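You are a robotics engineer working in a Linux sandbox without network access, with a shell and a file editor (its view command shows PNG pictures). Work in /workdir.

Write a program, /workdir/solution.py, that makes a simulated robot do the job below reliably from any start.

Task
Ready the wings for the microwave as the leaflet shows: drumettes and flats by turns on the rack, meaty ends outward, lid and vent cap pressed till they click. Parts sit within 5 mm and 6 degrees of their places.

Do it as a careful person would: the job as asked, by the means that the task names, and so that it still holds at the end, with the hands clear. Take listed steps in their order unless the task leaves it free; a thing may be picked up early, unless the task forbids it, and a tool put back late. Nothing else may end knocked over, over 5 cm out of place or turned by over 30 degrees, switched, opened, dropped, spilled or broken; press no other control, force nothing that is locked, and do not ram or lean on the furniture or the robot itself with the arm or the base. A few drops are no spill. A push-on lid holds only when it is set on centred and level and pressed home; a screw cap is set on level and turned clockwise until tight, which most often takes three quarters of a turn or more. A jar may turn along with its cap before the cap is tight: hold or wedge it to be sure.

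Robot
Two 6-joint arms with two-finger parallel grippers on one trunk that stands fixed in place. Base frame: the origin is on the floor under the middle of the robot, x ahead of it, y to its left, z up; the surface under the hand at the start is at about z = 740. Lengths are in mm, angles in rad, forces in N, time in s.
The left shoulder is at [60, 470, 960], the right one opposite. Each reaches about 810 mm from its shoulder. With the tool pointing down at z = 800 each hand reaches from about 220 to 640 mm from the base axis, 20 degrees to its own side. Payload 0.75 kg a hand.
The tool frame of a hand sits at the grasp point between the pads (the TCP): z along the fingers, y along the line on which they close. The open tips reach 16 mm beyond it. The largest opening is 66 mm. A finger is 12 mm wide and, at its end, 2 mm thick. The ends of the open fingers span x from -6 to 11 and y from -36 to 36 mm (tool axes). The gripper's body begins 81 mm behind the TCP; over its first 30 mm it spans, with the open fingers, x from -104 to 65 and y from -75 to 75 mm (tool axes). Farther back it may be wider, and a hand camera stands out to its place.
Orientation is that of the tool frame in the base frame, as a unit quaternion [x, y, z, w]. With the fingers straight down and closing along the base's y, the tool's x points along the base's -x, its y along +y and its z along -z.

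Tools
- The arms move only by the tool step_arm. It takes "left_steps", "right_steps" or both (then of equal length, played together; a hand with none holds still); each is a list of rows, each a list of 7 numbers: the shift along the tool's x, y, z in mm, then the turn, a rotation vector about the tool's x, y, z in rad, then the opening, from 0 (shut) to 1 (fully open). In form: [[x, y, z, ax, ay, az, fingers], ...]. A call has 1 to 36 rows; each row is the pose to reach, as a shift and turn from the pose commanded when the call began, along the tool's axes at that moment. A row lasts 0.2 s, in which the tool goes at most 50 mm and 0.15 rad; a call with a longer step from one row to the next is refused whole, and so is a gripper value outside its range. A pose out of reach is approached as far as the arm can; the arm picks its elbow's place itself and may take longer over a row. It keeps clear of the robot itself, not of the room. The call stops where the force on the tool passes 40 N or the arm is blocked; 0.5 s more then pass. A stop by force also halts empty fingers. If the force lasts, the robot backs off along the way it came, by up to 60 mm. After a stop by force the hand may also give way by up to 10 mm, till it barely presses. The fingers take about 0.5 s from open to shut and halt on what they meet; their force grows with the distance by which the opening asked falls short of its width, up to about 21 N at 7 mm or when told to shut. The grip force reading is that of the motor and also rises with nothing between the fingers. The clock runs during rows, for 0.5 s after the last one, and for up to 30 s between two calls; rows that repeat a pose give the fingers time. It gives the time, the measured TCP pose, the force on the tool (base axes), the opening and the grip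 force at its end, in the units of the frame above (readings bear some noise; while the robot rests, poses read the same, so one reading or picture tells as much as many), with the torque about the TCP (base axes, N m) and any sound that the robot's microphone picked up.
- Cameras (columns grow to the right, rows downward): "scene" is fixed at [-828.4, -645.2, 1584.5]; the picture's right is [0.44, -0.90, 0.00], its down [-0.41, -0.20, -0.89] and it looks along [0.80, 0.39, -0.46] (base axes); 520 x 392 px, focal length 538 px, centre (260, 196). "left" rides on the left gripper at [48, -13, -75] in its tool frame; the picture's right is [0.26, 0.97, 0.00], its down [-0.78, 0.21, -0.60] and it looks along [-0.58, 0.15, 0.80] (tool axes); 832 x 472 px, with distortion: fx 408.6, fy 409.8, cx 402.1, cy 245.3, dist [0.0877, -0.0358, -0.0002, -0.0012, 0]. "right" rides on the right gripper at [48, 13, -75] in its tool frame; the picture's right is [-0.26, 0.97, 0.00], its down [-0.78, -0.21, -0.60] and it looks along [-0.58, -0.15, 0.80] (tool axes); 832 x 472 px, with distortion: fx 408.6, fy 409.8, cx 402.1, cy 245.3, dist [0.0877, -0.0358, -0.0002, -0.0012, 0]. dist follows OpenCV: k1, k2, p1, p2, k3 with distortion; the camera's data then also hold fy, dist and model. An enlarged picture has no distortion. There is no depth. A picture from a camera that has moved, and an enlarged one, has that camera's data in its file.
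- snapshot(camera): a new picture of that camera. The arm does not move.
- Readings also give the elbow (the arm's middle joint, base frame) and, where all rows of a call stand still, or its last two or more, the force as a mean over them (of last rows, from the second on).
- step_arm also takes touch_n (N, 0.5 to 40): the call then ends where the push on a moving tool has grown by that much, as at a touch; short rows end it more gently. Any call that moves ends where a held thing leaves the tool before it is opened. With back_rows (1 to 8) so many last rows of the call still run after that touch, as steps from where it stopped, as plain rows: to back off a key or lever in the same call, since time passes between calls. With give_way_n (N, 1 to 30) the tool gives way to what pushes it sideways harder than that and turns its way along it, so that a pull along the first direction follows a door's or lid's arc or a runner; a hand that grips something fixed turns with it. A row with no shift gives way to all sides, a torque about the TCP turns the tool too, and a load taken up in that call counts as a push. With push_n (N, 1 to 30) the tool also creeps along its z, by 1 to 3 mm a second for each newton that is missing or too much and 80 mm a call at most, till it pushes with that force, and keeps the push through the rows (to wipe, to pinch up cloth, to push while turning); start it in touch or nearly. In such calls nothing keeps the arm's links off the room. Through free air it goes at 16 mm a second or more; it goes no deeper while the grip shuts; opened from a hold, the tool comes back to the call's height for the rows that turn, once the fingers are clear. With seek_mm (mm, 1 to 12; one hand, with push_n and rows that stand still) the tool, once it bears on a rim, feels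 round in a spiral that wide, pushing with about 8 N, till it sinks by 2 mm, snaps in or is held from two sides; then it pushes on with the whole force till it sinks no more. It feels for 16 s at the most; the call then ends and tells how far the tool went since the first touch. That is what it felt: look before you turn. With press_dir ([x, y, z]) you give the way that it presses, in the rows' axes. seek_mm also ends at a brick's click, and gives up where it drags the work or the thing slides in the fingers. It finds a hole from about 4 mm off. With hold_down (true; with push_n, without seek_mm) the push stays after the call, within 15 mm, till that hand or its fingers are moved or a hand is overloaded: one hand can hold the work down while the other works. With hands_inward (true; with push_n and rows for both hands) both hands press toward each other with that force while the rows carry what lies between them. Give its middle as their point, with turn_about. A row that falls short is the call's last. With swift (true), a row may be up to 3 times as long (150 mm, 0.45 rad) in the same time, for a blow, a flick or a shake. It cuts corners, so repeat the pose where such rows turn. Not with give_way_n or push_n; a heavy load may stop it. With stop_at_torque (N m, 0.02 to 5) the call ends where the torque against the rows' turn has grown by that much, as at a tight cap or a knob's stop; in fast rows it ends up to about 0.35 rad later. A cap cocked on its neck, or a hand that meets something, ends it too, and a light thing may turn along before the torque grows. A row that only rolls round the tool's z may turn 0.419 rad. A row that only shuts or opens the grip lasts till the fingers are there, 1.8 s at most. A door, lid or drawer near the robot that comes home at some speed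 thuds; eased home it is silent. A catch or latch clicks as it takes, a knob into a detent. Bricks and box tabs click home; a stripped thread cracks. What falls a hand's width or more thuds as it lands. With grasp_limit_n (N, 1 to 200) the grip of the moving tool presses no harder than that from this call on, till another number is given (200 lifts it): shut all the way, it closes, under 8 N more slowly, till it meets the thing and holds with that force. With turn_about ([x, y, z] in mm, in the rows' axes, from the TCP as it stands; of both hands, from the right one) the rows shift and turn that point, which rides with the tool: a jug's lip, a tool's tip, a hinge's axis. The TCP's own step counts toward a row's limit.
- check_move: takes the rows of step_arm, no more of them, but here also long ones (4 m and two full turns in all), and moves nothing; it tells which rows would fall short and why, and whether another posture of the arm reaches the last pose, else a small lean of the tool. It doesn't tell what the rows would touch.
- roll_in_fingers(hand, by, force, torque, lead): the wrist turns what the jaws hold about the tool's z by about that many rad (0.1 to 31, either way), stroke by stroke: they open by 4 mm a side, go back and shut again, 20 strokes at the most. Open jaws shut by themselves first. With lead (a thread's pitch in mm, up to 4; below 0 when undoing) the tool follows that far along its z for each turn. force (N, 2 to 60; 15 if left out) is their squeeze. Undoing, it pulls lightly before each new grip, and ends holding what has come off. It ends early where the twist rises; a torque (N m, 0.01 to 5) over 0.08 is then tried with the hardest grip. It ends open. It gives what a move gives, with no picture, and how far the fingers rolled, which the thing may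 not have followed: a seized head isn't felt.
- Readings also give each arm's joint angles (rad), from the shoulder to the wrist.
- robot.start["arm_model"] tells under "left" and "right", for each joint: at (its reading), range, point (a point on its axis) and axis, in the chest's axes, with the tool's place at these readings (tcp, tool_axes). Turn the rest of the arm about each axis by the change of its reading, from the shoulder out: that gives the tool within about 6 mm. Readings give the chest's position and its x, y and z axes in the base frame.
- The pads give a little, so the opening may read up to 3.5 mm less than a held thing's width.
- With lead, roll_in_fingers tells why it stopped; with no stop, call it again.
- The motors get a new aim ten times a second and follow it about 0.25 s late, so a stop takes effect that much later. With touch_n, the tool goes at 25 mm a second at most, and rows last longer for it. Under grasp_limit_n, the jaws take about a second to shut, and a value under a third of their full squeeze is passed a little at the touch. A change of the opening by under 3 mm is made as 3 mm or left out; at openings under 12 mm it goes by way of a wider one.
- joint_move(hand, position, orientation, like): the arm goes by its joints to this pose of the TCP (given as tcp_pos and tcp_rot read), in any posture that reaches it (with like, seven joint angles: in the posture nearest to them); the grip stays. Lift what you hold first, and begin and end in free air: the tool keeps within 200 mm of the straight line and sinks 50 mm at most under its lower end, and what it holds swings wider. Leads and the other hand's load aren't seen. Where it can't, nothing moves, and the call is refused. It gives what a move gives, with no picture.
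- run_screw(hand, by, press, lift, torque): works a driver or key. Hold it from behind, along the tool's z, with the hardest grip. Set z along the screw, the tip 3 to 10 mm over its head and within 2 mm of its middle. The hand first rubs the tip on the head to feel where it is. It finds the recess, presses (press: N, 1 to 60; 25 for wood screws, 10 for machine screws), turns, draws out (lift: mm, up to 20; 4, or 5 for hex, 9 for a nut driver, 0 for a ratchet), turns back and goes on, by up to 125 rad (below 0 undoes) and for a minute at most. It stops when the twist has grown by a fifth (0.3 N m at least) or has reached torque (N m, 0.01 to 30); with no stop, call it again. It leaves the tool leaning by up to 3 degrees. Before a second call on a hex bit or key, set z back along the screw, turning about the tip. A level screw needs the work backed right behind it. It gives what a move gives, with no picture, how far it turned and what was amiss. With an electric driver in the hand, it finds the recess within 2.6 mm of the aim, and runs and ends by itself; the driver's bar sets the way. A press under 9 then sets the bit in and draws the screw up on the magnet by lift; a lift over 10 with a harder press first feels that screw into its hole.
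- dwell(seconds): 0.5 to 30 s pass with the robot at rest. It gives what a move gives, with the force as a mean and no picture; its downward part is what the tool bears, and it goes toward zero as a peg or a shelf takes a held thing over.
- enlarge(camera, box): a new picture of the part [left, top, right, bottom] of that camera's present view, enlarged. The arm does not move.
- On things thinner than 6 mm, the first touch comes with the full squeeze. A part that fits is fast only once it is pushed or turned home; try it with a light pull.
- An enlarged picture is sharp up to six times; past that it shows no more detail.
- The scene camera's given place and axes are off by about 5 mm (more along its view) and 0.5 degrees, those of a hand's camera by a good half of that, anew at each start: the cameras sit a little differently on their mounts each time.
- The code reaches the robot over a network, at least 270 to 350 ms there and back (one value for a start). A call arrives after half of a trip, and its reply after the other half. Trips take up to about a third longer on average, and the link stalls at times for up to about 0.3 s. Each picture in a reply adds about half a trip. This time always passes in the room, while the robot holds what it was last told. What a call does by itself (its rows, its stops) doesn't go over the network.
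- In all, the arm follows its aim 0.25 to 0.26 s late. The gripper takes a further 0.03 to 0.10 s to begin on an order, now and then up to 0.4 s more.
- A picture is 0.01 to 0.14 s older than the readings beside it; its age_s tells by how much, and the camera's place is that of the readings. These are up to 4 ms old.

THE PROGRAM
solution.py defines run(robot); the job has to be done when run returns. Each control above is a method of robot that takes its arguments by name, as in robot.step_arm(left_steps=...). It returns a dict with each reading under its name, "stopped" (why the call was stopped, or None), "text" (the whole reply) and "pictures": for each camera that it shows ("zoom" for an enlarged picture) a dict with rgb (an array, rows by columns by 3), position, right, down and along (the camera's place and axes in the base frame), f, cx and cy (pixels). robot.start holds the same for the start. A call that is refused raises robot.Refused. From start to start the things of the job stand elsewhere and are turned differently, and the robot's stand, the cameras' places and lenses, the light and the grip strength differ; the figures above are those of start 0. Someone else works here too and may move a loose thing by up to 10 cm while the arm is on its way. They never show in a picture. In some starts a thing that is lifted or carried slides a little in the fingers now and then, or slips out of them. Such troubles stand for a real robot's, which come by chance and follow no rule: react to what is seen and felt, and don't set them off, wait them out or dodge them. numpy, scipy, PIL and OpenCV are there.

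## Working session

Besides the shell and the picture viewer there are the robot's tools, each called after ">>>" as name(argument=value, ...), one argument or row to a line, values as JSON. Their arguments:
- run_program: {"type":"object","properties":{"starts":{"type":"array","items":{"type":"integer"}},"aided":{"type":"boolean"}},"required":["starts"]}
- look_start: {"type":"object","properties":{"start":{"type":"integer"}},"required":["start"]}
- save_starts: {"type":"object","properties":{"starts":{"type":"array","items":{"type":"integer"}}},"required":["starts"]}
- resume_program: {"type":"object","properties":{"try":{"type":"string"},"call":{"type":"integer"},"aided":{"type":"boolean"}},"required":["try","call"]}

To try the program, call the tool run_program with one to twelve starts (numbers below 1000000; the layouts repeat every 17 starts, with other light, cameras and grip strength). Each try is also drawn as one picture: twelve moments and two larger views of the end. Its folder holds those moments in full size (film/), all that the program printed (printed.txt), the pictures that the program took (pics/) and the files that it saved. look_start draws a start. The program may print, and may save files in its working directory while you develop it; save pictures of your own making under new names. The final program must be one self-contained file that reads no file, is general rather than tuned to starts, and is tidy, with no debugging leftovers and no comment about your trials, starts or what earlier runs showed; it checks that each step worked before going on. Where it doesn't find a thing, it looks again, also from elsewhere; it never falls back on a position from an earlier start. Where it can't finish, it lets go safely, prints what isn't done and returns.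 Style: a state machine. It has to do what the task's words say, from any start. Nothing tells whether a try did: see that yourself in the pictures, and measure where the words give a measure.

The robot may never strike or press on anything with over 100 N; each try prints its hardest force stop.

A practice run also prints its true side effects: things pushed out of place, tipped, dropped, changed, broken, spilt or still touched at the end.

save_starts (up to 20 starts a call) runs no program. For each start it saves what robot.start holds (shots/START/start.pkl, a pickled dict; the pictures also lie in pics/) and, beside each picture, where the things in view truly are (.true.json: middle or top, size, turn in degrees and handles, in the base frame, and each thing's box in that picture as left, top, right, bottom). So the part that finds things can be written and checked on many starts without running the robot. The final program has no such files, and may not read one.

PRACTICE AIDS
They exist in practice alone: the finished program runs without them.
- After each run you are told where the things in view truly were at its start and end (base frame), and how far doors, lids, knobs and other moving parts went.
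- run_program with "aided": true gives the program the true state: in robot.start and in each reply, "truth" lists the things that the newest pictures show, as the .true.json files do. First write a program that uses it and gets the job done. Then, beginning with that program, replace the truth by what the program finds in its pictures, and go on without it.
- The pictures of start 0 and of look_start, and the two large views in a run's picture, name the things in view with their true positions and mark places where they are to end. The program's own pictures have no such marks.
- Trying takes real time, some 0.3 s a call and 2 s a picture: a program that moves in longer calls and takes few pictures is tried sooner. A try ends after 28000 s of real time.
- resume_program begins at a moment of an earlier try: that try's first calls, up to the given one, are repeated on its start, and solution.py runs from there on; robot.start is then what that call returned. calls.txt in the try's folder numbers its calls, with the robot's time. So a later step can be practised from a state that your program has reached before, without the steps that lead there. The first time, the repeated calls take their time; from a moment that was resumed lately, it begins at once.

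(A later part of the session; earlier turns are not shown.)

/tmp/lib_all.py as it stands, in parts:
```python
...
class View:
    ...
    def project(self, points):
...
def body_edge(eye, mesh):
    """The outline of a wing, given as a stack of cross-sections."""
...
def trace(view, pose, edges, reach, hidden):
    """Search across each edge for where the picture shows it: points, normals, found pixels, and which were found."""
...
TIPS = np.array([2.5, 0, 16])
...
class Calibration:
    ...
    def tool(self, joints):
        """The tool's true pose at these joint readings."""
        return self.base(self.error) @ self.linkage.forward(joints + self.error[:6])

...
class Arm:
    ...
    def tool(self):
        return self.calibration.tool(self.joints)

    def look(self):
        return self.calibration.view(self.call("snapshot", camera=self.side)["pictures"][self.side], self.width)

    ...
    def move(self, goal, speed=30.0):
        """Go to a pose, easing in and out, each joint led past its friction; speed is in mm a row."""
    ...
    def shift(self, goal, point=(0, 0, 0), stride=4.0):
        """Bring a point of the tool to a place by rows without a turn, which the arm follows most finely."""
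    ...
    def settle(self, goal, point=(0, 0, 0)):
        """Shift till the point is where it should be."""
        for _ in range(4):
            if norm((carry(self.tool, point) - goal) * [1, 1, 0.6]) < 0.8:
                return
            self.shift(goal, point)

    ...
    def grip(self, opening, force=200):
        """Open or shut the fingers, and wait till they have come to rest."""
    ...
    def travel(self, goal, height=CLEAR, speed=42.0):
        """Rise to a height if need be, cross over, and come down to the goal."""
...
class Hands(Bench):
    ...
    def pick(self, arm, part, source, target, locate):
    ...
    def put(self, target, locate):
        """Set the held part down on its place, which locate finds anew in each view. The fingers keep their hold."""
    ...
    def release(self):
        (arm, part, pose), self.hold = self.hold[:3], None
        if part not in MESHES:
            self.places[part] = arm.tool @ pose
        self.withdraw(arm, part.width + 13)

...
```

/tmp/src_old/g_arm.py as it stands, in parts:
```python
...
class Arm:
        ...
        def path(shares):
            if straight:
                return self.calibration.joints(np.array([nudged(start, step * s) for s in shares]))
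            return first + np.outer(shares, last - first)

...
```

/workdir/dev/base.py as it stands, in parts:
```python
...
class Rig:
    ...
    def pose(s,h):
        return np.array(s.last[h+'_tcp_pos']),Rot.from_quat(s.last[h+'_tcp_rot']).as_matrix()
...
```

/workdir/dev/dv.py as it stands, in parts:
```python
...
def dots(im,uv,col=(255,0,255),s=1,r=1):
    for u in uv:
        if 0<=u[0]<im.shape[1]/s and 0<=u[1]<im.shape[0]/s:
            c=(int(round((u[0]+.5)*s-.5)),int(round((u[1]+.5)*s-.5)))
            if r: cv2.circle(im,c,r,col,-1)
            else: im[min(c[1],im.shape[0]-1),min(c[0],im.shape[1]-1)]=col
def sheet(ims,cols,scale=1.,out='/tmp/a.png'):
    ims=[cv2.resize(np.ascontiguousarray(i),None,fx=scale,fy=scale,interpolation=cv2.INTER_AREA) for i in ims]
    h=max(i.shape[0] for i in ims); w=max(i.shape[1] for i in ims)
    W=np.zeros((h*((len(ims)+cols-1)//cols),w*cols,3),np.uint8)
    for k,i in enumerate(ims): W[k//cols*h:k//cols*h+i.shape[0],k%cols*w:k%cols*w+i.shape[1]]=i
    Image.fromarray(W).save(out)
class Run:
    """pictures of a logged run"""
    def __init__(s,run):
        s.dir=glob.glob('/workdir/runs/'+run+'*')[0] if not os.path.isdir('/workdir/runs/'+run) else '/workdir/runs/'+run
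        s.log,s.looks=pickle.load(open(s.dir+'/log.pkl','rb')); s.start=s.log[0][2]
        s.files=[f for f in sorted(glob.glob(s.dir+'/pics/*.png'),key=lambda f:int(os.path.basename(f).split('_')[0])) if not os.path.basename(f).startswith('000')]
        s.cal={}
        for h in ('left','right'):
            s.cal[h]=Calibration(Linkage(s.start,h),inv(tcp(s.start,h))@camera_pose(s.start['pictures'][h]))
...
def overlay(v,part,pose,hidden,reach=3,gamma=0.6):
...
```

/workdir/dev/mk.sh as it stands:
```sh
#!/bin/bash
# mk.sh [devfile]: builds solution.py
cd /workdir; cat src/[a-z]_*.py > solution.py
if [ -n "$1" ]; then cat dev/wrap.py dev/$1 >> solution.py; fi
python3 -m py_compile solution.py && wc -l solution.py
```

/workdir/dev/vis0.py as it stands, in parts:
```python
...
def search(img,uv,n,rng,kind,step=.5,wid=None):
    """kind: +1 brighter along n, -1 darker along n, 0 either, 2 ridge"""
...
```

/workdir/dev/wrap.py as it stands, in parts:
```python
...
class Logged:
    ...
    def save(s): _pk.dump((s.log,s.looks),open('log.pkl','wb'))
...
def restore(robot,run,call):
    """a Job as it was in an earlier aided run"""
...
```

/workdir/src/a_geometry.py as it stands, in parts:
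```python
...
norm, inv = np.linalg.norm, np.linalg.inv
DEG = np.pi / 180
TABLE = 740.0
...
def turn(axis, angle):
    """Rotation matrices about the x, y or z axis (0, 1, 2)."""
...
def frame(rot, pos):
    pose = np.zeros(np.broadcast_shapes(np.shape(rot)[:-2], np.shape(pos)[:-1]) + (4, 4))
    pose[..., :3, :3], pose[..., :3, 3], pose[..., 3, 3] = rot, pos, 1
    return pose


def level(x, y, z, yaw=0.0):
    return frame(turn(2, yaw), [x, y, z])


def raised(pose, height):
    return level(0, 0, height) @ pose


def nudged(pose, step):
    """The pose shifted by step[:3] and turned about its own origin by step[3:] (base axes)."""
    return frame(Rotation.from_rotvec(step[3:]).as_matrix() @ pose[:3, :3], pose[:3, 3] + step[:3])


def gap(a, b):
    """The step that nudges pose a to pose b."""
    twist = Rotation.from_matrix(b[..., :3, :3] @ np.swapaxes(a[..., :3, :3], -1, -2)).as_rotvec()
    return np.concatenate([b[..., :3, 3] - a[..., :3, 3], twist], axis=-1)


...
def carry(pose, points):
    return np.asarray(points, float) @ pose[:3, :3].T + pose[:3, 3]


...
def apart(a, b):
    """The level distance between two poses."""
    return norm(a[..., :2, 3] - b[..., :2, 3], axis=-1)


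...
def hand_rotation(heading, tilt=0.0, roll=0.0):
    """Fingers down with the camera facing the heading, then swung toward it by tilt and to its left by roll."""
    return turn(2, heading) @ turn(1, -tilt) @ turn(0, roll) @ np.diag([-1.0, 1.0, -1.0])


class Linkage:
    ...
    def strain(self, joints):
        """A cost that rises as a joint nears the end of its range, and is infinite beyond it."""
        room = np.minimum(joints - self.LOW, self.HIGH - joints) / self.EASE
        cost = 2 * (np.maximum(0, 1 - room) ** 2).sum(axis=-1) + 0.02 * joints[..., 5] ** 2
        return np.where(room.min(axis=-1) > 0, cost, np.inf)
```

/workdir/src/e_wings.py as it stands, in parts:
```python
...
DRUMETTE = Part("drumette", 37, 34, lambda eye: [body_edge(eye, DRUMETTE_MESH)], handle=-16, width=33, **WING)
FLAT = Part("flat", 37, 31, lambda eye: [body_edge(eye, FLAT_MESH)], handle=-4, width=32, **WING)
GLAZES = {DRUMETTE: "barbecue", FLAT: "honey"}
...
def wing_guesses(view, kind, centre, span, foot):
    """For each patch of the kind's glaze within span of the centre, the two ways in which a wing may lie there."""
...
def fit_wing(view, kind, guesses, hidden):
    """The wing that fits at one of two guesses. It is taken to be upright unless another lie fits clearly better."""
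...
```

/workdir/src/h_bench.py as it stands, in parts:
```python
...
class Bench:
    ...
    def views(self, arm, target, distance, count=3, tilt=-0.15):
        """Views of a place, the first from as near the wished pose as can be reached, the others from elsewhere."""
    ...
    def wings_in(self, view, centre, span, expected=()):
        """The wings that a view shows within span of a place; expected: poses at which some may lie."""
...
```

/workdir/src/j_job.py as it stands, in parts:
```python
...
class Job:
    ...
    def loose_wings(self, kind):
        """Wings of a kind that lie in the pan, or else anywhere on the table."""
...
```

>>> resume_program(
  try="025_start22",
  call=412,
  aided=true,
)

```text
start 22: the program ran to its end; ended at 1984 s after 564 calls; force stops 0; side effects: none; picture: runs/028_start22/film.png
truly, at the start (base frame, mm): round baking dish middle [547.0, 30.0, 755.0], turned 74.0 degrees; crisping rack middle [708.0, 340.0, 752.0], turned -90.0 degrees; barbecue drumette middle [425.0, 435.0, 762.0], turned 4.0 degrees; honey wing flat middle [518.0, 371.0, 760.0], turned -3.0 degrees; barbecue drumette middle [424.0, 243.0, 762.0], turned 178.0 degrees; honey wing flat middle [518.0, 307.0, 760.0], turned 2.0 degrees; barbecue drumette middle [424.0, 371.0, 762.0], turned -177.0 degrees; honey wing flat middle [518.0, 435.0, 760.0], turned -5.0 degrees; barbecue drumette middle [425.0, 307.0, 762.0], turned 5.0 degrees; honey wing flat middle [519.0, 243.0, 760.0], turned 176.0 degrees; sauce pot middle [383.0, -174.0, 764.0], turned -66.0 degrees; splash cover middle [615.0, -303.0, 787.0], turned 108.0 degrees; sauce pot lid middle [380.0, -359.0, 751.0], turned -117.0 degrees; vent cap middle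 [364.0, -446.0, 748.0], turned 69.0 degrees; wing pan middle [471.0, 339.0, 747.0], turned -90.0 degrees
truly, at the end (base frame, mm): round baking dish middle [453.0, -52.0, 755.0], turned 72.0 degrees; crisping rack middle [454.0, -50.0, 757.0], turned -91.0 degrees; barbecue drumette middle [425.0, 435.0, 762.0], turned 4.0 degrees; honey wing flat middle [518.0, 371.0, 760.0], turned -3.0 degrees; barbecue drumette middle [424.0, 243.0, 762.0], turned 178.0 degrees; honey wing flat middle [518.0, 307.0, 760.0], turned 2.0 degrees; barbecue drumette middle [365.0, -267.0, 758.0], turned 43.0 degrees; honey wing flat middle [518.0, 435.0, 760.0], turned -5.0 degrees; barbecue drumette middle [425.0, 307.0, 762.0], turned 5.0 degrees; honey wing flat middle [519.0, 243.0, 760.0], turned 176.0 degrees; sauce pot middle [453.0, -51.0, 773.0], turned -67.0 degrees; splash cover middle [615.0, -303.0, 787.0], turned 108.0 degrees; sauce pot lid middle [453.0, -51.0, 802.0], turned -41.0 degrees; vent cap middle [364.0, -446.0, 748.0], turned 69.0 degrees; wing pan middle [471.0, 339.0, 747.0], turned -90.0 degrees
Traceback (most recent call last):
  File "solution.py", line 1717, in run
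    if S['w'].lie.roll and flick(A)>20 and flick(B)>20: twist(np.sign(S['w'].lie.roll),25,45)
                                                        ~~~~~^^^^^^^^^^^^^^^^^^^^^^^^^^^^^^^^
  File "solution.py", line 1710, in twist
    arm.shift(t0[:3,3]+[0,0,25]); arm.move(raised(t1,25)); arm.shift(t1[:3,3]+[0,0,6]); arm.settle(t1[:3,3]+[0,0,6]); arm.look(); t=tw(spot[:3,3]); P('turned',arm.width,t['centre'],t['tilt'],gap(t1,arm.tool)[3:]/DEG)
    ~~~~~~~~~^^^^^^^^^^^^^^^^^^^
  File "solution.py", line 829, in shift
    self.send(commands + [command] * 5)
    ~~~~~~~~~^^^^^^^^^^^^^^^^^^^^^^^^^^
  File "solution.py", line 776, in send
    raise Setback(f"the {self.side} arm stopped: {self.reply['stopped'] or 'out of reach'}")
<run_path>.Setback: the right arm stopped: stopped in row 11 (right hand): the held thing left the tool; the commanded pose is now the measured one
```

```bash
cd /workdir; cat runs/028*/trace.txt | cut -c1-150
```

```text
12 L2 [(90, 0.57, 399.0, -94.0, 37.0)]
16 L3   hover [(90, 0.51, 399.0, -93.0, 37.0)]
42 L9     -20 21 [-2.3 -2.7 -2.4] [381.0, -272.0, 755.0] 30.0 89
44 L10     -10 25 [-1.4 -1.2 -1. ] [380.0, -269.0, 756.0] 29.0 86
46 L11     0 27.5 [-0.4 -0.4  0.1] [379.0, -264.0, 755.0] 23.0 89
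48 L12     10 29 [0.8 0.3 0.2] [376.0, -257.0, 755.0] 16.0 88
50 L13     22 30 [0.1 0.  0.2] [373.0, -250.0, 755.0] 8.0 88
57 L14   view [(90, 0.52, 365.0, -250.0, 8.0)]
60 L15   view []
63 L16   view [(90, 0.53, 366.0, -251.0, 8.0)]
63 L16 NOW drumette [373.0, -250.0, 755.0] 8.0 89
67 L17   hover [(90, 0.49, 364.0, -249.0, 8.0)]
86 L22     -20 19 [-0.6 -1.6 -1.9] [383.0, -273.0, 755.0] 32.0 89
88 L23     -10 22 [-0.6  0.4 -0.6] [382.0, -267.0, 756.0] 29.0 80
90 L24     0 24 [ 0.5  0.5 -0.3] [377.0, -257.0, 757.0] 24.0 53
92 L25     10 25 [-1.9 -2.2 -0.9] [377.0, -255.0, 757.0] 20.0 52
94 L26     22 26 [-0.2  0.2  0.2] [378.0, -247.0, 757.0] 7.0 52
101 L27   view [(90, 0.52, 369.0, -248.0, 4.0)]
104 L28   view []
107 L29   view [(0, 0.47, 372.0, -243.0, 8.0)]
107 L29 NOW drumette [378.0, -247.0, 757.0] 7.0 53
111 L30   hover [(90, 0.5, 369.0, -247.0, 5.0)]
135 L35 strain [0.01 0.02]
149 L36 gripped 35.5 [384.0, -272.0, 757.0] 52 [ 0.13 -0.58  0.03]
153 L37 turned 35.5 [382.0, -270.0, 764.0] 21 [-0.06 -0.07  0.34]
155 L38 opened [383.0, -274.0, 758.0] 0
161 L39   view [(0, 0.55, 379.0, -274.0, 31.0)]
164 L40   view [(0, 0.57, 378.0, -274.0, 31.0)]
167 L41   view [(0, 0.66, 379.0, -275.0, 31.0)]
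167 L41 NOW drumette [382.0, -274.0, 758.0] 31.0 0
171 L42   hover [(0, 0.71, 378.0, -275.0, 31.0)]
192 L46 strain [0.01 0.02]
206 L47 gripped 34.4 [377.0, -272.0, 758.0] 0 [ 0.37 -0.53 -0.43]
210 L48 turned 34.4 [379.0, -272.0, 763.0] 66 [-0.12  0.2  -0.13]
212 L49 opened [380.0, -268.0, 755.0] 88
218 L50   view []
221 L51   view [(-90, 0.46, 370.0, -267.0, 29.0)]
224 L52   view [(-90, 0.43, 373.0, -268.0, 30.0)]
224 L52 NOW drumette [376.0, -265.0, 753.0] 29.0 98
228 L53   hover [(-90, 0.49, 369.0, -268.0, 29.0)]
250 L58     -20 21 [-2.3 -1.9 -1.9] [380.0, -274.0, 753.0] 32.0 98
252 L59     -10 25 [-2.5 -0.7 -1.8] [382.0, -278.0, 753.0] 36.0 98
254 L60     0 27.5 [-1.2  0.4 -0.5] [386.0, -283.0, 753.0] 44.0 98
256 L61     10 29 [0.3 0.4 0.7] [390.0, -289.0, 753.0] 48.0 98
258 L62     22 30 [2.1 1.1 0.5] [397.0, -297.0, 753.0] 51.0 98
265 L63   view [(-90, 0.39, 393.0, -298.0, 53.0)]
268 L64   view [(-90, 0.42, 393.0, -296.0, 53.0)]
271 L65   view []
271 L65 NOW drumette [397.0, -297.0, 753.0] 51.0 98
275 L66   hover [(-90, 0.48, 391.0, -301.0, 51.0)]
301 L71     -20 19 [-2.9 -0.8 -1.6] [379.0, -274.0, 753.0] 30.0 98
303 L72     -10 22 [ 0.2  1.2 -0.4] [384.0, -278.0, 753.0] 33.0 98
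305 L73     0 24 [1.1 0.6 0.6] [390.0, -285.0, 753.0] 40.0 98
307 L74     10 25 [-0.1 -0.9  0.1] [394.0, -291.0, 753.0] 50.0 98
309 L75     22 26 [-0.6  0.1 -0.1] [399.0, -297.0, 753.0] 60.0 98
316 L76   view []
319 L77   view []
322 L78   view [(-90, 0.4, 397.0, -298.0, 63.0)]
322 L78 NOW drumette [399.0, -298.0, 753.0] 60.0 98
326 L79   hover [(-90, 0.5, 394.0, -302.0, 60.0)]
347 L83 strain [0.01 0.02]
357 L84 gripped 35.9 [380.0, -274.0, 753.0] 98 [ 0.35 -0.35  0.59]
363 L85 turned 35.9 [380.0, -272.0, 761.0] 28 [-0.05 -0.04 -0.08]
365 L86 opened [381.0, -274.0, 760.0] 20
371 L87   view [(0, 0.63, 379.0, -280.0, 33.0)]
374 L88   view [(0, 0.57, 379.0, -280.0, 34.0)]
377 L89   view [(0, 0.64, 379.0, -281.0, 34.0)]
377 L89 NOW drumette [383.0, -280.0, 758.0] 34.0 0
381 L90   hover [(0, 0.68, 379.0, -281.0, 34.0)]
401 L94 strain [0.01 0.02]
413 L95 gripped 36.6 [381.0, -275.0, 758.0] 0 [ 0.3  -0.12  0.5 ]
417 L96 turned 36.6 [381.0, -277.0, 762.0] 65 [ 0.14 -0.28 -0.33]
419 L97 opened [382.0, -273.0, 757.0] 53
425 L98   view [(90, 0.43, 375.0, -274.0, 28.0)]
428 L99   view []
431 L100   view [(90, 0.42, 375.0, -276.0, 28.0)]
431 L100 NOW drumette [382.0, -273.0, 757.0] 32.0 53
435 L101   hover [(0, 0.48, 376.0, -270.0, 33.0)]
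454 L106     -20 21 [ 0.4 -1.4 -1.7] [381.0, -275.0, 757.0] 30.0 53
456 L107     -10 25 [-1.1 -1.1 -0.9] [379.0, -270.0, 758.0] 24.0 49
458 L108     0 27.5 [-0.5  0.2  0.1] [378.0, -264.0, 758.0] 14.0 49
460 L109     10 29 [ 0.4 -0.5  0.1] [376.0, -258.0, 758.0] 4.0 50
462 L110     22 30 [0.7 1.2 0.8] [374.0, -251.0, 758.0] -14.0 49
469 L111   view [(90, 0.36, 367.0, -253.0, -18.0)]
472 L112   view []
475 L113   view [(90, 0.39, 367.0, -254.0, -17.0)]
475 L113 NOW drumette [374.0, -253.0, 757.0] -14.0 53
479 L114   hover [(90, 0.51, 366.0, -253.0, -17.0)]
510 L121     -20 19 [-0.1 -1.2 -0.7] [383.0, -272.0, 757.0] 33.0 53
512 L122     -10 22 [ 0.4  0.1 -0.2] [382.0, -268.0, 757.0] 29.0 52
514 L123     0 24 [2.1 0.1 0.9] [381.0, -261.0, 757.0] 23.0 51
516 L124     10 25 [ 0.9  1.  -0.1] [381.0, -254.0, 757.0] 12.0 53
518 L125     22 26 [-1.4 -0.2  0.5] [381.0, -251.0, 757.0] 3.0 53
525 L126   view [(90, 0.43, 373.0, -252.0, -0.0)]
528 L127   view [(90, 0.37, 374.0, -250.0, 1.0)]
531 L128   view [(90, 0.42, 374.0, -255.0, 1.0)]
531 L128 NOW drumette [381.0, -251.0, 757.0] 3.0 53
535 L129   hover [(90, 0.43, 372.0, -251.0, 0.0)]
553 L133 strain [0.01 0.02]
563 L134 gripped 36.6 [383.0, -275.0, 757.0] 52 [ 0.28 -0.72 -0.27]
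```

```bash
cd /workdir; grep -n "STATE drum" runs/025_start33/trace.txt | head -2; grep "sight left rack" runs/025_start33/trace.txt | tail -2; cat > dev/z6.py <<'E'
def run(robot):
    r,J,H=restore(robot,'025_start33',CALL); out=open('trace.txt','w'); arm=H.left
    def P(*a): print(len(r.log)-1,'L%d'%(len(r.looks)-1),*a,file=out); out.flush()
    def tw(near):
        t=min((t for t in r.seen if 'drumette' in t['name'] or 'flat' in t['name']),key=lambda t:norm(np.array(t['centre'][:2])-near[:2])); return t
    S={}
    def twist(kind,side,a,b):
        t=tw(spot[:3,3]); axis=level(*(t['centre'][:2]+S['off']),TABLE,np.radians(t['yaw']))@level(kind.handle,0,15.5); end=spot@level(kind.handle,0,15.5)
        ts=[[x@frame(turn(0,-side*y*DEG)@hand_rotation(h),np.zeros(3))@level(0,0,4)@level(*-TIPS) for x,y in ((axis,-a),(end,b))] for h in (0,np.pi)]
        t0,t1=min(ts,key=lambda t:arm.strain(np.array(t)).sum()); P('strain',arm.strain(np.array([t0,t1])))
        arm.travel(raised(t0,60)); arm.grip(48); arm.move(t0@level(0,0,-30),15); arm.shift(t0[:3,3]); arm.settle(t0[:3,3]); arm.grip(0,5); w=arm.width
        arm.shift(t0[:3,3]+[0,0,20]); arm.move(raised(t1,20)); arm.shift(t1[:3,3]+[0,0,5]); arm.look(); t=tw(spot[:3,3]); P('turned',w,arm.width,t['centre'],t['tilt'],gap(t1,arm.tool)/np.repeat([1,DEG],3))
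        arm.grip(arm.width+11); arm.shift(carry(arm.tool,[0,0,-35])); arm.grip(66)
        n=len(r.looks)
        for view in H.views(arm,spot[:3,3]+[0,0,15],190,5,0.0): t=tw(spot[:3,3])
        P('NOW',kind.name,side,n,len(r.looks),t['centre'],t['yaw'],t['tilt']); return t['tilt']
    try:
        for kind,spot in ((FLAT,level(535,300,TABLE,-0.35)),(DRUMETTE,level(535,300,TABLE,-0.35))):
            w=min(J.loose_wings(kind),key=lambda w:-apart(w.pose,spot)); t=tw(w.pose[:3,3]); S['off']=w.pose[:2,3]-t['centre'][:2]; P(S['off']); home=w.pose
            H.pick(arm,kind,w.pose,spot,lambda v:min(H.wings_in(v,w.pose[:3,3],30,[w.pose]),key=lambda x:apart(x.pose,w.pose)).pose); H.put(spot,lambda v:spot); H.release(); arm.look()
            for side,a,b in ((1,25,30),(-1,25,30)):
                for k in range(8):
                    if twist(kind,side,a,b)<5 and k>1: break
            t=tw(spot[:3,3]); p=level(*(t['centre'][:2]+S['off']),TABLE,np.radians(t['yaw']))
            H.pick(arm,kind,p,home,lambda v:p); arm.move(raised(arm.tool,50)); arm.move(raised(home@inv(H.hold.pose),60)); arm.shift(arm.tool[:3,3]-[0,0,57]); H.release()
    except Exception: _tb.print_exc()
    finally: r.save()
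E
c=$(grep "STATE drum" runs/025_start33/trace.txt | head -1 | cut -d' ' -f1); sed -i "s/CALL/$c/" dev/z6.py; dev/mk.sh z6.py; sed -n "$((c-1)),$((c+5))p" runs/025_start33/calls.txt
```

```text
109:329 L72 STATE drumettes on the rack cpu 21
133:366 L80 STATE drumettes on the rack cpu 24
576 L124   sight left rack [379.2  10.5 745. ] err [1.2 3.5 0. ] yaw 0.4 tilt 0.0/0 0.91/164
614 L131   sight left rack [379.1  10.9 745. ] err [1.1 3.9 0. ] yaw 0.5 tilt 0.0/0 0.94/127
1706 solution.py
328 732.0 s step_arm
329 732.3 s snapshot
330 734.1 s joint_move
331 739.3 s step_arm
332 740.4 s joint_move
333 745.5 s step_arm
334 745.9 s snapshot
```

>>> resume_program(
  try="025_start33",
  call=329,
  aided=true,
)

```text
start 33: the program ran to its end; ended at 747 s after 8 calls; force stops 0; side effects: none; picture: runs/029_start33/film.png
truly, at the start (base frame, mm): round baking dish middle [540.0, -3.0, 755.0], turned -85.0 degrees; crisping rack middle [558.0, 290.0, 752.0], turned -90.0 degrees; barbecue drumette middle [281.0, 424.0, 762.0], turned 0.0 degrees; honey wing flat middle [369.0, 353.0, 760.0], turned -7.0 degrees; barbecue drumette middle [266.0, 233.0, 762.0], turned 174.0 degrees; honey wing flat middle [364.0, 290.0, 760.0], turned -2.0 degrees; barbecue drumette middle [275.0, 361.0, 762.0], turned 179.0 degrees; honey wing flat middle [374.0, 417.0, 760.0], turned -9.0 degrees; barbecue drumette middle [272.0, 296.0, 762.0], turned 1.0 degrees; honey wing flat middle [360.0, 225.0, 760.0], turned 172.0 degrees; sauce pot middle [465.0, -217.0, 764.0], turned 105.0 degrees; splash cover middle [550.0, -419.0, 787.0], turned -100.0 degrees; sauce pot lid middle [344.0, -90.0, 751.0], turned 134.0 degrees; vent cap middle [304.0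, -299.0, 748.0], turned 19.0 degrees; wing pan middle [320.0, 325.0, 747.0], turned -94.0 degrees
truly, at the end (base frame, mm): round baking dish middle [380.0, 5.0, 755.0], turned -86.0 degrees; crisping rack middle [378.0, 7.0, 757.0], turned -90.0 degrees; barbecue drumette middle [281.0, 424.0, 762.0], turned 0.0 degrees; honey wing flat middle [369.0, 353.0, 760.0], turned -7.0 degrees; barbecue drumette middle [266.0, 233.0, 762.0], turned 174.0 degrees; honey wing flat middle [364.0, 290.0, 760.0], turned -2.0 degrees; barbecue drumette middle [275.0, 361.0, 762.0], turned 179.0 degrees; honey wing flat middle [374.0, 417.0, 760.0], turned -9.0 degrees; barbecue drumette middle [272.0, 296.0, 762.0], turned 1.0 degrees; honey wing flat middle [360.0, 225.0, 760.0], turned 172.0 degrees; sauce pot middle [378.0, 6.0, 773.0], turned 150.0 degrees; splash cover middle [550.0, -419.0, 787.0], turned -100.0 degrees; sauce pot lid middle [378.0, 6.0, 802.0], turned 134.0 degrees; vent cap middle [304.0, -299.0, 748.0], turned 19.0 degrees; wing pan middle [320.0, 325.0, 747.0], turned -94.0 degrees
Traceback (most recent call last):
  File "solution.py", line 1699, in run
    H.pick(arm,kind,w.pose,spot,lambda v:min(H.wings_in(v,w.pose[:3,3],30,[w.pose]),key=lambda x:apart(x.pose,w.pose)).pose); H.put(spot,lambda v:spot); H.release(); arm.look()
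    ~~~~~~^^^^^^^^^^^^^^^^^^^^^^^^^^^^^^^^^^^^^^^^^^^^^^^^^^^^^^^^^^^^^^^^^^^^^^^^^^^^^^^^^^^^^^^^^^^^^^^^^^^^^^^^^^^^^^^^^^
  File "solution.py", line 1185, in pick
    source, tool = self.approach(arm, part, source, target, locate)
                   ~~~~~~~~~~~~~^^^^^^^^^^^^^^^^^^^^^^^^^^^^^^^^^^^
  File "solution.py", line 1163, in approach
    raise Setback(f"the {part.name} or its place is out of reach")
<run_path>.Setback: the flat or its place is out of reach
```

```bash
cd /workdir; cat runs/029*/trace.txt | cut -c1-150
```

```text
8 L0 [416.22 -70.83]
```

```bash
cd /workdir; ls runs/029*/pics; cat > /tmp/e.py <<'E'
exec(open('/workdir/dev/dv.py').read())
R=Run('029'); v=R.view(0); ims=[]
for kind in GLAZES:
    for g in wing_guesses(v,kind,np.array([520,220,740]),260,744):
        w=fit_wing(v,kind,g,v.hidden); print(kind.name,g[0][:3,3],w and (w.lie.roll,w.share,w.sure))
        if w and w.pose[0,3]>600: ims.append(overlay(v,w.lie,w.pose,v.hidden,gamma=1))
sheet(ims[:1],1,1.3)
E
python3 /tmp/e.py
```

```text
377_right.json
377_right.png
386_left.json
386_left.pngTraceback (most recent call last):
  File "/tmp/e.py", line 7, in <module>
    sheet(ims[:1],1,1.3)
    ~~~~~^^^^^^^^^^^^^^^
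  File "<string>", line 23, in sheet
ValueError: max() iterable argument is empty
```

View /tmp/a.png

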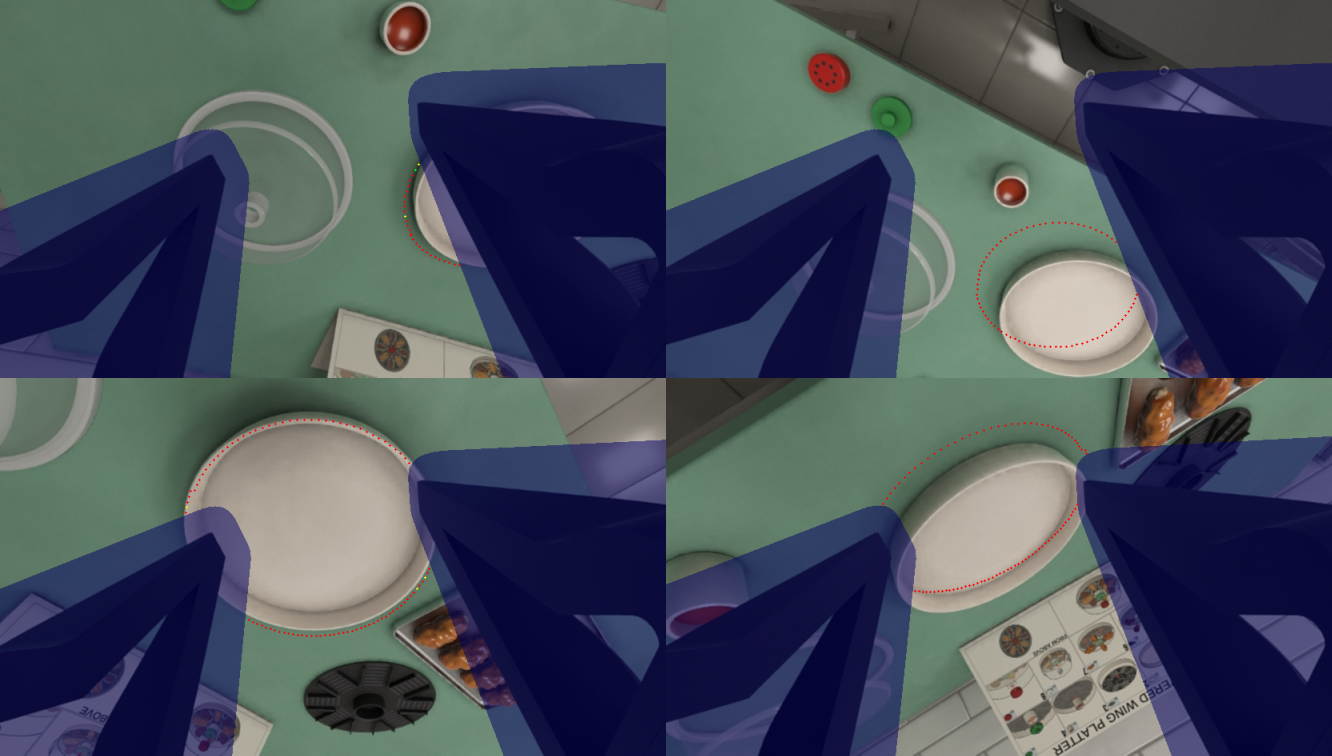

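```bash
cd /workdir; sed -i "s/^        s.cal={}/        s.files=s.files[len(s.files)-len(s.looks):]; s.cal={}/" dev/dv.py; python3 /tmp/e.py
```

```text
flat [381.78 228.31 744.  ] None
flat [770.85 155.76 744.  ] (0.0, 0.5714285714285714, 0.20634920634920634)
flat [777.3  211.29 744.  ] (1.5707963267948966, 0.48730158730158735, 0.21633384536610345)
```

View /tmp/a.png

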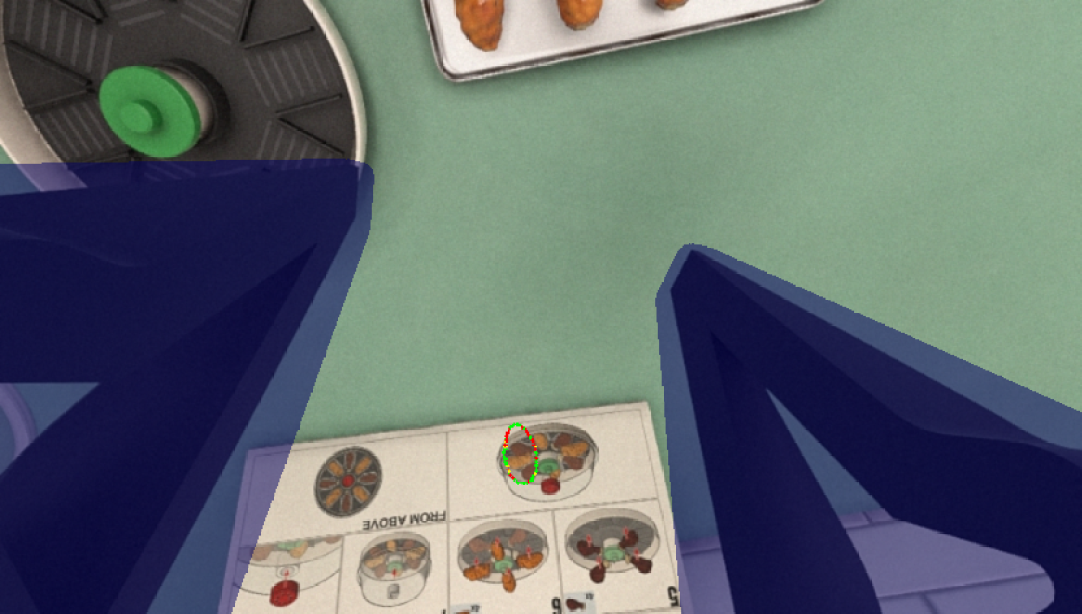

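```bash
cd /workdir; sed -i "s/^    S={}/    S={}; J.pan=np.array([320,325,744.])/" dev/z6.py; dev/mk.sh z6.py
```

```text
1706 solution.py
```

>>> resume_program(
  try="025_start33",
  call=329,
  aided=true,
)

```text
start 33: the program ran to its end; ended at 3303 s after 1036 calls; force stops 0; side effects: cook drum1 is still touched; picture: runs/030_start33/film.png
truly, at the start (base frame, mm): round baking dish middle [540.0, -3.0, 755.0], turned -85.0 degrees; crisping rack middle [558.0, 290.0, 752.0], turned -90.0 degrees; barbecue drumette middle [281.0, 424.0, 762.0], turned 0.0 degrees; honey wing flat middle [369.0, 353.0, 760.0], turned -7.0 degrees; barbecue drumette middle [266.0, 233.0, 762.0], turned 174.0 degrees; honey wing flat middle [364.0, 290.0, 760.0], turned -2.0 degrees; barbecue drumette middle [275.0, 361.0, 762.0], turned 179.0 degrees; honey wing flat middle [374.0, 417.0, 760.0], turned -9.0 degrees; barbecue drumette middle [272.0, 296.0, 762.0], turned 1.0 degrees; honey wing flat middle [360.0, 225.0, 760.0], turned 172.0 degrees; sauce pot middle [465.0, -217.0, 764.0], turned 105.0 degrees; splash cover middle [550.0, -419.0, 787.0], turned -100.0 degrees; sauce pot lid middle [344.0, -90.0, 751.0], turned 134.0 degrees; vent cap middle [304.0, -299.0, 748.0], turned 19.0 degrees; wing pan middle [320.0, 325.0, 747.0], turned -94.0 degrees
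truly, at the end (base frame, mm): round baking dish middle [380.0, 5.0, 755.0], turned -86.0 degrees; crisping rack middle [378.0, 7.0, 757.0], turned -90.0 degrees; barbecue drumette middle [516.0, 303.0, 755.0], turned -19.0 degrees; honey wing flat middle [369.0, 353.0, 760.0], turned -7.0 degrees; barbecue drumette middle [266.0, 233.0, 762.0], turned 174.0 degrees; honey wing flat middle [364.0, 290.0, 760.0], turned -2.0 degrees; barbecue drumette middle [275.0, 361.0, 762.0], turned 179.0 degrees; honey wing flat middle [374.0, 417.0, 760.0], turned -9.0 degrees; barbecue drumette middle [272.0, 296.0, 762.0], turned 1.0 degrees; honey wing flat middle [356.0, 224.0, 760.0], turned 171.0 degrees; sauce pot middle [378.0, 6.0, 773.0], turned 150.0 degrees; splash cover middle [550.0, -419.0, 787.0], turned -100.0 degrees; sauce pot lid middle [378.0, 6.0, 802.0], turned 134.0 degrees; vent cap middle [304.0, -299.0, 748.0], turned 19.0 degrees; wing pan middle [320.0, 325.0, 747.0], turned -94.0 degrees; leaflet middle [817.0, 70.0, 873.0], turned -97.0 degrees
Traceback (most recent call last):
  File "solution.py", line 1702, in run
    if twist(kind,side,a,b)<5 and k>1: break
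       ~~~~~^^^^^^^^^^^^^^^
  File "solution.py", line 1691, in twist
    arm.shift(t0[:3,3]+[0,0,20]); arm.move(raised(t1,20)); arm.shift(t1[:3,3]+[0,0,5]); arm.look(); t=tw(spot[:3,3]); P('turned',w,arm.width,t['centre'],t['tilt'],gap(t1,arm.tool)/np.repeat([1,DEG],3))
                                  ~~~~~~~~^^^^^^^^^^^^^^^
  File "solution.py", line 818, in move
    self.send(self.linkage.forward(some))
    ~~~~~~~~~^^^^^^^^^^^^^^^^^^^^^^^^^^^^
  File "solution.py", line 776, in send
    raise Setback(f"the {self.side} arm stopped: {self.reply['stopped'] or 'out of reach'}")
<run_path>.Setback: the left arm stopped: stopped in row 9 (left hand): the held thing left the tool; the commanded pose is now the measured one
```

```bash
cd /workdir; cat runs/030*/trace.txt | grep -v strain | cut -c1-130; grep strain runs/030*/trace.txt | head -4
```

```text
8 L0 [-0.49  5.61]
48 L7 turned 32.4 32.4 [536.0, 294.0, 760.0] 55 [ 0.24  1.12  5.38  0.06 -0.14  0.32]
69 L12 NOW flat 1 8 13 [528.0, 278.0, 756.0] -23.0 0
85 L13 turned 32.0 32.0 [534.0, 294.0, 759.0] 55 [ 0.01  0.16  3.98 -0.24 -0.79  0.33]
106 L18 NOW flat 1 14 19 [532.0, 292.0, 759.0] -21.0 48
119 L19 turned 31.7 31.7 [535.0, 296.0, 762.0] 103 [-0.46  0.8   3.91 -0.1  -0.71  0.3 ]
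140 L24 NOW flat 1 20 25 [537.0, 296.0, 755.0] -18.0 104
154 L25 turned 32.4 32.4 [534.0, 293.0, 759.0] 159 [-0.51 -1.44  5.34  0.08  0.47 -0.05]
175 L30 NOW flat 1 26 31 [535.0, 286.0, 756.0] -21.0 135
188 L31 turned 33.1 33.1 [534.0, 294.0, 760.0] 163 [-0.99 -0.1   4.68  0.28  0.74  0.24]
209 L36 NOW flat 1 32 37 [534.0, 296.0, 754.0] -33.0 155
221 L37 turned 34.6 34.6 [533.0, 292.0, 760.0] 100 [-0.12  0.58  4.97 -0.16 -0.4   0.01]
242 L42 NOW flat 1 38 43 [535.0, 291.0, 757.0] -25.0 101
254 L43 turned 31.0 31.0 [532.0, 293.0, 761.0] 47 [-0.66  0.36  3.49 -0.13 -0.36  0.23]
275 L48 NOW flat 1 44 49 [529.0, 288.0, 757.0] -24.0 68
287 L49 turned 32.4 32.4 [537.0, 294.0, 765.0] 20 [ 0.08  1.1   5.22 -0.02 -0.87  0.22]
308 L54 NOW flat 1 50 55 [536.0, 298.0, 756.0] -18.0 0
324 L55 turned 32.4 32.4 [537.0, 292.0, 761.0] 55 [-0.44  0.32  5.87 -0.49 -0.19 -0.71]
345 L60 NOW flat -1 56 61 [537.0, 288.0, 757.0] -20.0 68
360 L61 turned 31.3 31.3 [534.0, 294.0, 760.0] 129 [-0.52  0.66  3.87 -0.3   0.14 -0.72]
381 L66 NOW flat -1 62 67 [529.0, 300.0, 755.0] -16.0 113
393 L67 turned 33.8 33.8 [538.0, 292.0, 759.0] 168 [-0.15  0.27  4.04 -0.67 -0.43 -0.58]
414 L72 NOW flat -1 68 73 [543.0, 296.0, 754.0] -28.0 155
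429 L73 turned 33.1 33.1 [534.0, 296.0, 760.0] 150 [-0.66  1.02  5.14  0.12  0.3  -0.38]
450 L78 NOW flat -1 74 79 [536.0, 293.0, 756.0] -18.0 135
465 L79 turned 31.3 31.3 [536.0, 295.0, 762.0] 81 [-0.73 -0.13  4.05 -0.53 -0.33 -0.65]
486 L84 NOW flat -1 80 85 [536.0, 303.0, 755.0] -10.0 104
498 L85 turned 31.7 31.7 [534.0, 294.0, 761.0] 49 [-0.31 -0.    4.   -0.19  0.08 -0.23]
519 L90 NOW flat -1 86 91 [532.0, 295.0, 759.0] -19.0 48
531 L91 turned 31.7 31.7 [535.0, 291.0, 766.0] 8 [-0.75 -0.48  5.55 -0.72 -0.66 -0.65]
552 L96 NOW flat -1 92 97 [536.0, 293.0, 756.0] -24.0 0
577 L99 [-1.23  3.27]
620 L106 turned 33.8 33.8 [536.0, 295.0, 763.0] 55 [-0.73 -0.12  6.12  0.38  0.53  0.28]
641 L111 NOW drumette 1 107 112 [530.0, 279.0, 758.0] -17.0 0
657 L112 turned 33.8 33.8 [536.0, 296.0, 761.0] 54 [0.13 0.74 5.4  0.25 0.45 0.31]
678 L117 NOW drumette 1 113 118 [534.0, 292.0, 759.0] -19.0 41
691 L118 turned 33.8 33.8 [537.0, 297.0, 763.0] 87 [ 0.65  0.88  5.26  0.11 -0.97  0.24]
712 L123 NOW drumette 1 119 124 [536.0, 297.0, 753.0] -22.0 98
724 L124 turned 37.1 37.1 [536.0, 294.0, 759.0] 152 [ 0.07  0.75  4.83 -0.14 -0.91  0.21]
745 L129 NOW drumette 1 125 130 [533.0, 286.0, 753.0] -22.0 98
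759 L130 turned 37.1 37.1 [534.0, 293.0, 756.0] 153 [-0.48  1.62  4.37  0.04 -0.75  0.07]
780 L135 NOW drumette 1 131 136 [529.0, 283.0, 753.0] -22.0 98
793 L136 turned 36.7 36.7 [535.0, 293.0, 758.0] 152 [-0.13  0.39  4.81 -0.2  -0.67  0.17]
814 L141 NOW drumette 1 137 142 [531.0, 281.0, 753.0] -17.0 98
828 L142 turned 36.7 36.7 [536.0, 292.0, 757.0] 152 [ 1.44  0.47  4.81  0.24 -0.09  0.07]
849 L147 NOW drumette 1 143 148 [531.0, 280.0, 753.0] -18.0 98
861 L148 turned 36.7 36.7 [534.0, 292.0, 759.0] 152 [-1.03 -0.59  4.69  0.1   0.48  0.27]
882 L153 NOW drumette 1 149 154 [530.0, 280.0, 753.0] -18.0 98
898 L154 turned 36.4 36.4 [536.0, 296.0, 761.0] 43 [-0.46 -0.27  4.54 -0.52 -0.38 -0.56]
919 L159 NOW drumette -1 155 160 [536.0, 296.0, 759.0] -13.0 41
935 L160 turned 33.1 33.1 [536.0, 292.0, 767.0] 14 [-0.67 -0.17  5.83 -0.65 -0.43 -0.71]
956 L165 NOW drumette -1 161 166 [537.0, 298.0, 758.0] -19.0 0
968 L166 turned 36.7 37.1 [536.0, 293.0, 760.0] 56 [-0.31  0.24  5.    0.09  0.55 -0.45]
989 L171 NOW drumette -1 167 172 [536.0, 294.0, 757.0] -15.0 53
1005 L172 turned 34.6 34.6 [535.0, 291.0, 762.0] 109 [-0.56 -0.95  3.83 -0.49 -0.25 -0.64]
1026 L177 NOW drumette -1 173 178 [541.0, 295.0, 755.0] -19.0 89
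34 L6 strain [0.   0.01]
69 L12 strain [0.   0.01]
106 L18 strain [0.   0.01]
140 L24 strain [0.   0.01]
```

```bash
cd /workdir; cat > dev/w5.py <<'E'
# collect groups of views of single wings with their true poses
exec(open('/workdir/dev/dv.py').read())
import re
G=[]
def small(v,P):
    v.cues={k:v.cues[k].astype(np.float16) for k in ('warmth','light','barbecue','honey','mint')}; return v
def add(R,kind,looks,roll,off,near):
    t=min((t for t in R.view(looks[-1]).truth if kind.name in t['name']),key=lambda t:norm(np.array(t['centre'][:2])-near))
    rot=turn(2,t['yaw']*DEG)@turn(0,roll*DEG); P=frame(rot,np.array(t['centre'])+[*off,0]-rot@[0,0,17.5 if kind is DRUMETTE else 15.5])
    G.append(dict(run=os.path.basename(R.dir),kind=kind.name,looks=looks,roll=roll,P=P,tilt=t['tilt']))
R=Run('030'); rolls=iter([0,-48,-104,-135,155,101,68,0,68,113,155,-135,-104,-48,0, 0,-41,-98,-98,-98,-98,-98,-41,0,53,89])
for l in open(R.dir+'/trace.txt'):
    m=re.search(r'NOW (\w+) \S+ (\d+) (\d+)',l)
    if m: add(R,FLAT if m[1]=='flat' else DRUMETTE,list(range(int(m[2]),int(m[3]))),next(rolls),(-.5,4.5),(535,295))
R=Run('028')
for looks,roll in (([14,15,16],89),([27,28,29],53),([39,40,41],0),([50,51,52],-98),([63,64,65],-98),([76,77,78],-98),([87,88,89],0),([98,99,100],53),([111,112,113],53),([126,127,128],53)):
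    add(R,DRUMETTE,looks,roll,(-4,0),(380,-270))
R=Run('027')
for k,a in enumerate((38,52,66,80,94,108,122,136,156,170,184,198,212,226,240,254)):
    if k%2: add(R,DRUMETTE if k<8 else FLAT,list(range(a,a+5)),0,(2,5),(330,90))
pickle.dump(G,open('/workdir/dev/groups.pkl','wb')); print([(g['kind'][0],g['roll'],g['tilt']) for g in G])
E
python3 dev/w5.py
cat > dev/w6.py <<'E'
exec(open('/workdir/dev/dv.py').read())
name,J=sys.argv[1],int(sys.argv[2]); kind=FLAT if name=='flat' else DRUMETTE
G=[g for g in pickle.load(open('/workdir/dev/groups.pkl','rb')) if g['kind']==name]; Rs={}; V=[]
for i,g in enumerate(G):
    R=Rs.setdefault(g['run'],Run(g['run']))
    for l in g['looks']:
        v=R.view(l); v.cues={k:v.cues[k] for k in ('warmth','light')}; v.g=i; V.append(v)
X0,AX0,rad0=(d[name[:4]] for d in pickle.load(open('/workdir/dev/meshpar.pkl','rb')))
X=X0.copy()
if len(sys.argv)>3: X=np.r_[X0[:4],-25,-20.5,-16,-11.5,-7,-2.5,2,7,12,17,22,26,X0[-4:]]
AX=np.interp(X,X0,AX0); th=np.arange(J)*2*np.pi/J; U=np.c_[0*th,np.cos(th),np.sin(th)]; K=len(X)
rad=np.array([np.interp(th,np.arange(12)*np.pi/6,r,period=2*np.pi) for r in rad0]); rad=np.array([np.interp(X,X0,c) for c in rad.T]).T*1.02
def mesh(clip=True):
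    M=np.c_[X,0*X,AX][:,None]+rad[...,None]*U
    return np.maximum(M,[-99,-99,0]) if clip else M
P0=[g['P'] for g in G]; P=list(P0); cam0=[v.pose.copy() for v in V]; H=17.5 if kind is DRUMETTE else 15.5; C=level(0,0,H)
def jac(v,pts,normal):
    px=v.project(pts); return px,np.stack([((v.project(pts+.1*e)-px)*normal).sum(1)*10 for e in np.eye(3)],1)
NS=K*J+2; N=NS+6*len(G)+6*len(V)
for it,reach in enumerate((12,10,8,8,8,6,6,6,5,5,5,4,4,4,4,4,4,3,3,3,3,3)):
    A=np.zeros((N,N)); b=np.zeros(N); res=[]; M=mesh(); clipped=mesh(False)[...,2]<0; UU=U*np.where(clipped[...,None],[1,1,0.0],1); tot=0
    for a,v in enumerate(V):
        i=v.g; e=body_edge(carry(inv(P[i]),v.eye),M); loc,nr,fo,good=trace(v,P[i],[e],reach,v.hidden); tot+=len(good)
        if good.sum()<8: continue
        loc,nr,fo=loc[good],nr[good],fo[good]; pts=carry(P[i],loc); px,sl=jac(v,pts,nr); miss=((fo-px)*nr).sum(1)
        sc=norm(sl,axis=1); miss=miss/sc; sl=sl/sc[:,None]; res+=list(miss)
        Jm=np.zeros((len(loc),NS+12)); ll=sl@P[i][:3,:3]; n=np.arange(len(loc))
        kk=np.interp(loc[:,0],X,np.arange(K)); k0=np.minimum(kk.astype(int),K-2); fk=kk-k0
        for dk,wk in ((0,1-fk),(1,fk)):
            s=np.einsum('njc,nc->nj',M[k0+dk],ll); w=np.exp((s-s.max(1,keepdims=True))/.15); w/=w.sum(1,keepdims=True)
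            Jm[n[:,None],((k0+dk)*J)[:,None]+np.arange(J)]+=wk[:,None]*w*np.einsum('njc,nc->nj',UU[k0+dk],ll)
        Jm[:,NS-2]=ll[:,0]*np.interp(kk,[0,3],[1,0]); Jm[:,NS-1]=ll[:,0]*np.interp(kk,[K-4,K-1],[0,1])
        Jm[:,NS:NS+6]=np.c_[sl,np.cross(pts-(P[i]@C)[:3,3],sl)]; Jm[:,NS+6:]=-np.c_[sl,np.cross(pts-v.eye,sl)]
        idx=np.r_[np.arange(NS),NS+6*i+np.arange(6),NS+6*len(G)+6*a+np.arange(6)]
        w=1/(max(.4,reach/6)**2+miss**2)/4; A[np.ix_(idx,idx)]+=Jm.T@(w[:,None]*Jm); b[idx]+=Jm.T@(w*miss)
    def prior(idx,coef,val,s):
        idx=np.array(idx); coef=np.array(coef,float); A[np.ix_(idx,idx)]+=np.outer(coef,coef)/s**2; b[idx]-=coef*val/s**2
    r=rad
    for a in range(K):
        for j in range(J):
            prior([a*J+(j+d)%J for d in (-1,0,1)],[1,-2,1],r[a,j-1]-2*r[a,j]+r[a,(j+1)%J],2.5); prior([a*J+j],[1],0,1.0)
            if 0<a<K-1: prior([(a+d)*J+j for d in (-1,0,1)],[1,-2,1],r[a-1,j]-2*r[a,j]+r[a+1,j],4)
    prior([NS-2],[1],0,1); prior([NS-1],[1],0,1)
    for i,g in enumerate(G):
        d=gap(P0[i]@C,P[i]@C); s=(.5,.5,.4,.3*DEG,.3*DEG,.4*DEG) if g['roll']==0 else (.6,.6,.5,5*DEG,5*DEG,1.5*DEG)
        for c in range(6): prior([NS+6*i+c],[1],d[c],s[c]/2)
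    for a,v in enumerate(V):
        d=gap(cam0[a],v.pose)
        for c in range(6): prior([NS+6*len(G)+6*a+c],[1],d[c],.7 if c<3 else .15*DEG)
    x=np.linalg.solve(A,b)
    rad=np.maximum(1,rad+x[:NS-2].reshape(-1,J)); X+=x[NS-2]*np.interp(np.arange(K),[0,3],[1,0])+x[NS-1]*np.interp(np.arange(K),[K-4,K-1],[0,1])
    for i in range(len(G)): P[i]=nudged(P[i]@C,x[NS+6*i:][:6])@inv(C)
    for a,v in enumerate(V): v.pose=nudged(v.pose,x[NS+6*len(G)+6*a:][:6]); v.eye=v.pose[:3,3]
    if it%3==0: print(it,len(res),'mad %.2f'%np.median(np.abs(res)),'share %.2f'%((np.abs(res)<.8).sum()/tot),X[[0,-1]])
M=mesh(); print(M.min((0,1)),M.max((0,1)))
for g,p0,p in zip(G,P0,P):
    if g['roll']: print(g['roll'],gap(p0@C,p@C)[:3],'rpy',Rotation.from_matrix(p[:3,:3]).as_euler('xyz',degrees=True),'low %.1f'%(carry(p,M.reshape(-1,3))[:,2].min()-740))
pickle.dump((X,AX,rad,P),open('/workdir/dev/mesh2_%s_%d_%d.pkl'%(name,J,K),'wb'))
ims=[]
for a in range(2,len(V),len(V)//12)[:12]:
    v=V[a]; im=(255*(v.rgb/255.)**.7).astype(np.uint8); dots(im,v.project(carry(P[v.g],body_edge(carry(inv(P[v.g]),v.eye),M).points)),(0,255,255),1,0)
    c=v.project((P[v.g]@C)[:3,3]).round().astype(int); ims.append(cv2.resize(im[max(0,c[1]-100):c[1]+100,c[0]-100:c[0]+100],None,fx=1.6,fy=1.6))
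sheet(ims,4,1,'/tmp/%s.png'%name)
E
(time python3 dev/w6.py drumette 16 > /tmp/d.txt 2>&1) 2>&1 | grep real & python3 dev/w6.py flat 16 > /tmp/f.txt 2>&1; wait; cat /tmp/d.txt /tmp/f.txt
```

```text
real	0m0.589s
Traceback (most recent call last):
  File "/workdir/dev/w6.py", line 3, in <module>
    G=[g for g in pickle.load(open('/workdir/dev/groups.pkl','rb')) if g['kind']==name]; Rs={}; V=[]
                              ~~~~^^^^^^^^^^^^^^^^^^^^^^^^^^^^^^^^
FileNotFoundError: [Errno 2] No such file or directory: '/workdir/dev/groups.pkl'
Traceback (most recent call last):
  File "/workdir/dev/w6.py", line 3, in <module>
    G=[g for g in pickle.load(open('/workdir/dev/groups.pkl','rb')) if g['kind']==name]; Rs={}; V=[]
                              ~~~~^^^^^^^^^^^^^^^^^^^^^^^^^^^^^^^^
FileNotFoundError: [Errno 2] No such file or directory: '/workdir/dev/groups.pkl'Traceback (most recent call last):
  File "/workdir/dev/w5.py", line 14, in <module>
    if m: add(R,FLAT if m[1]=='flat' else DRUMETTE,list(range(int(m[2]),int(m[3]))),next(rolls),(-.5,4.5),(535,295))
                                                                                    ~~~~^^^^^^^
StopIteration
```

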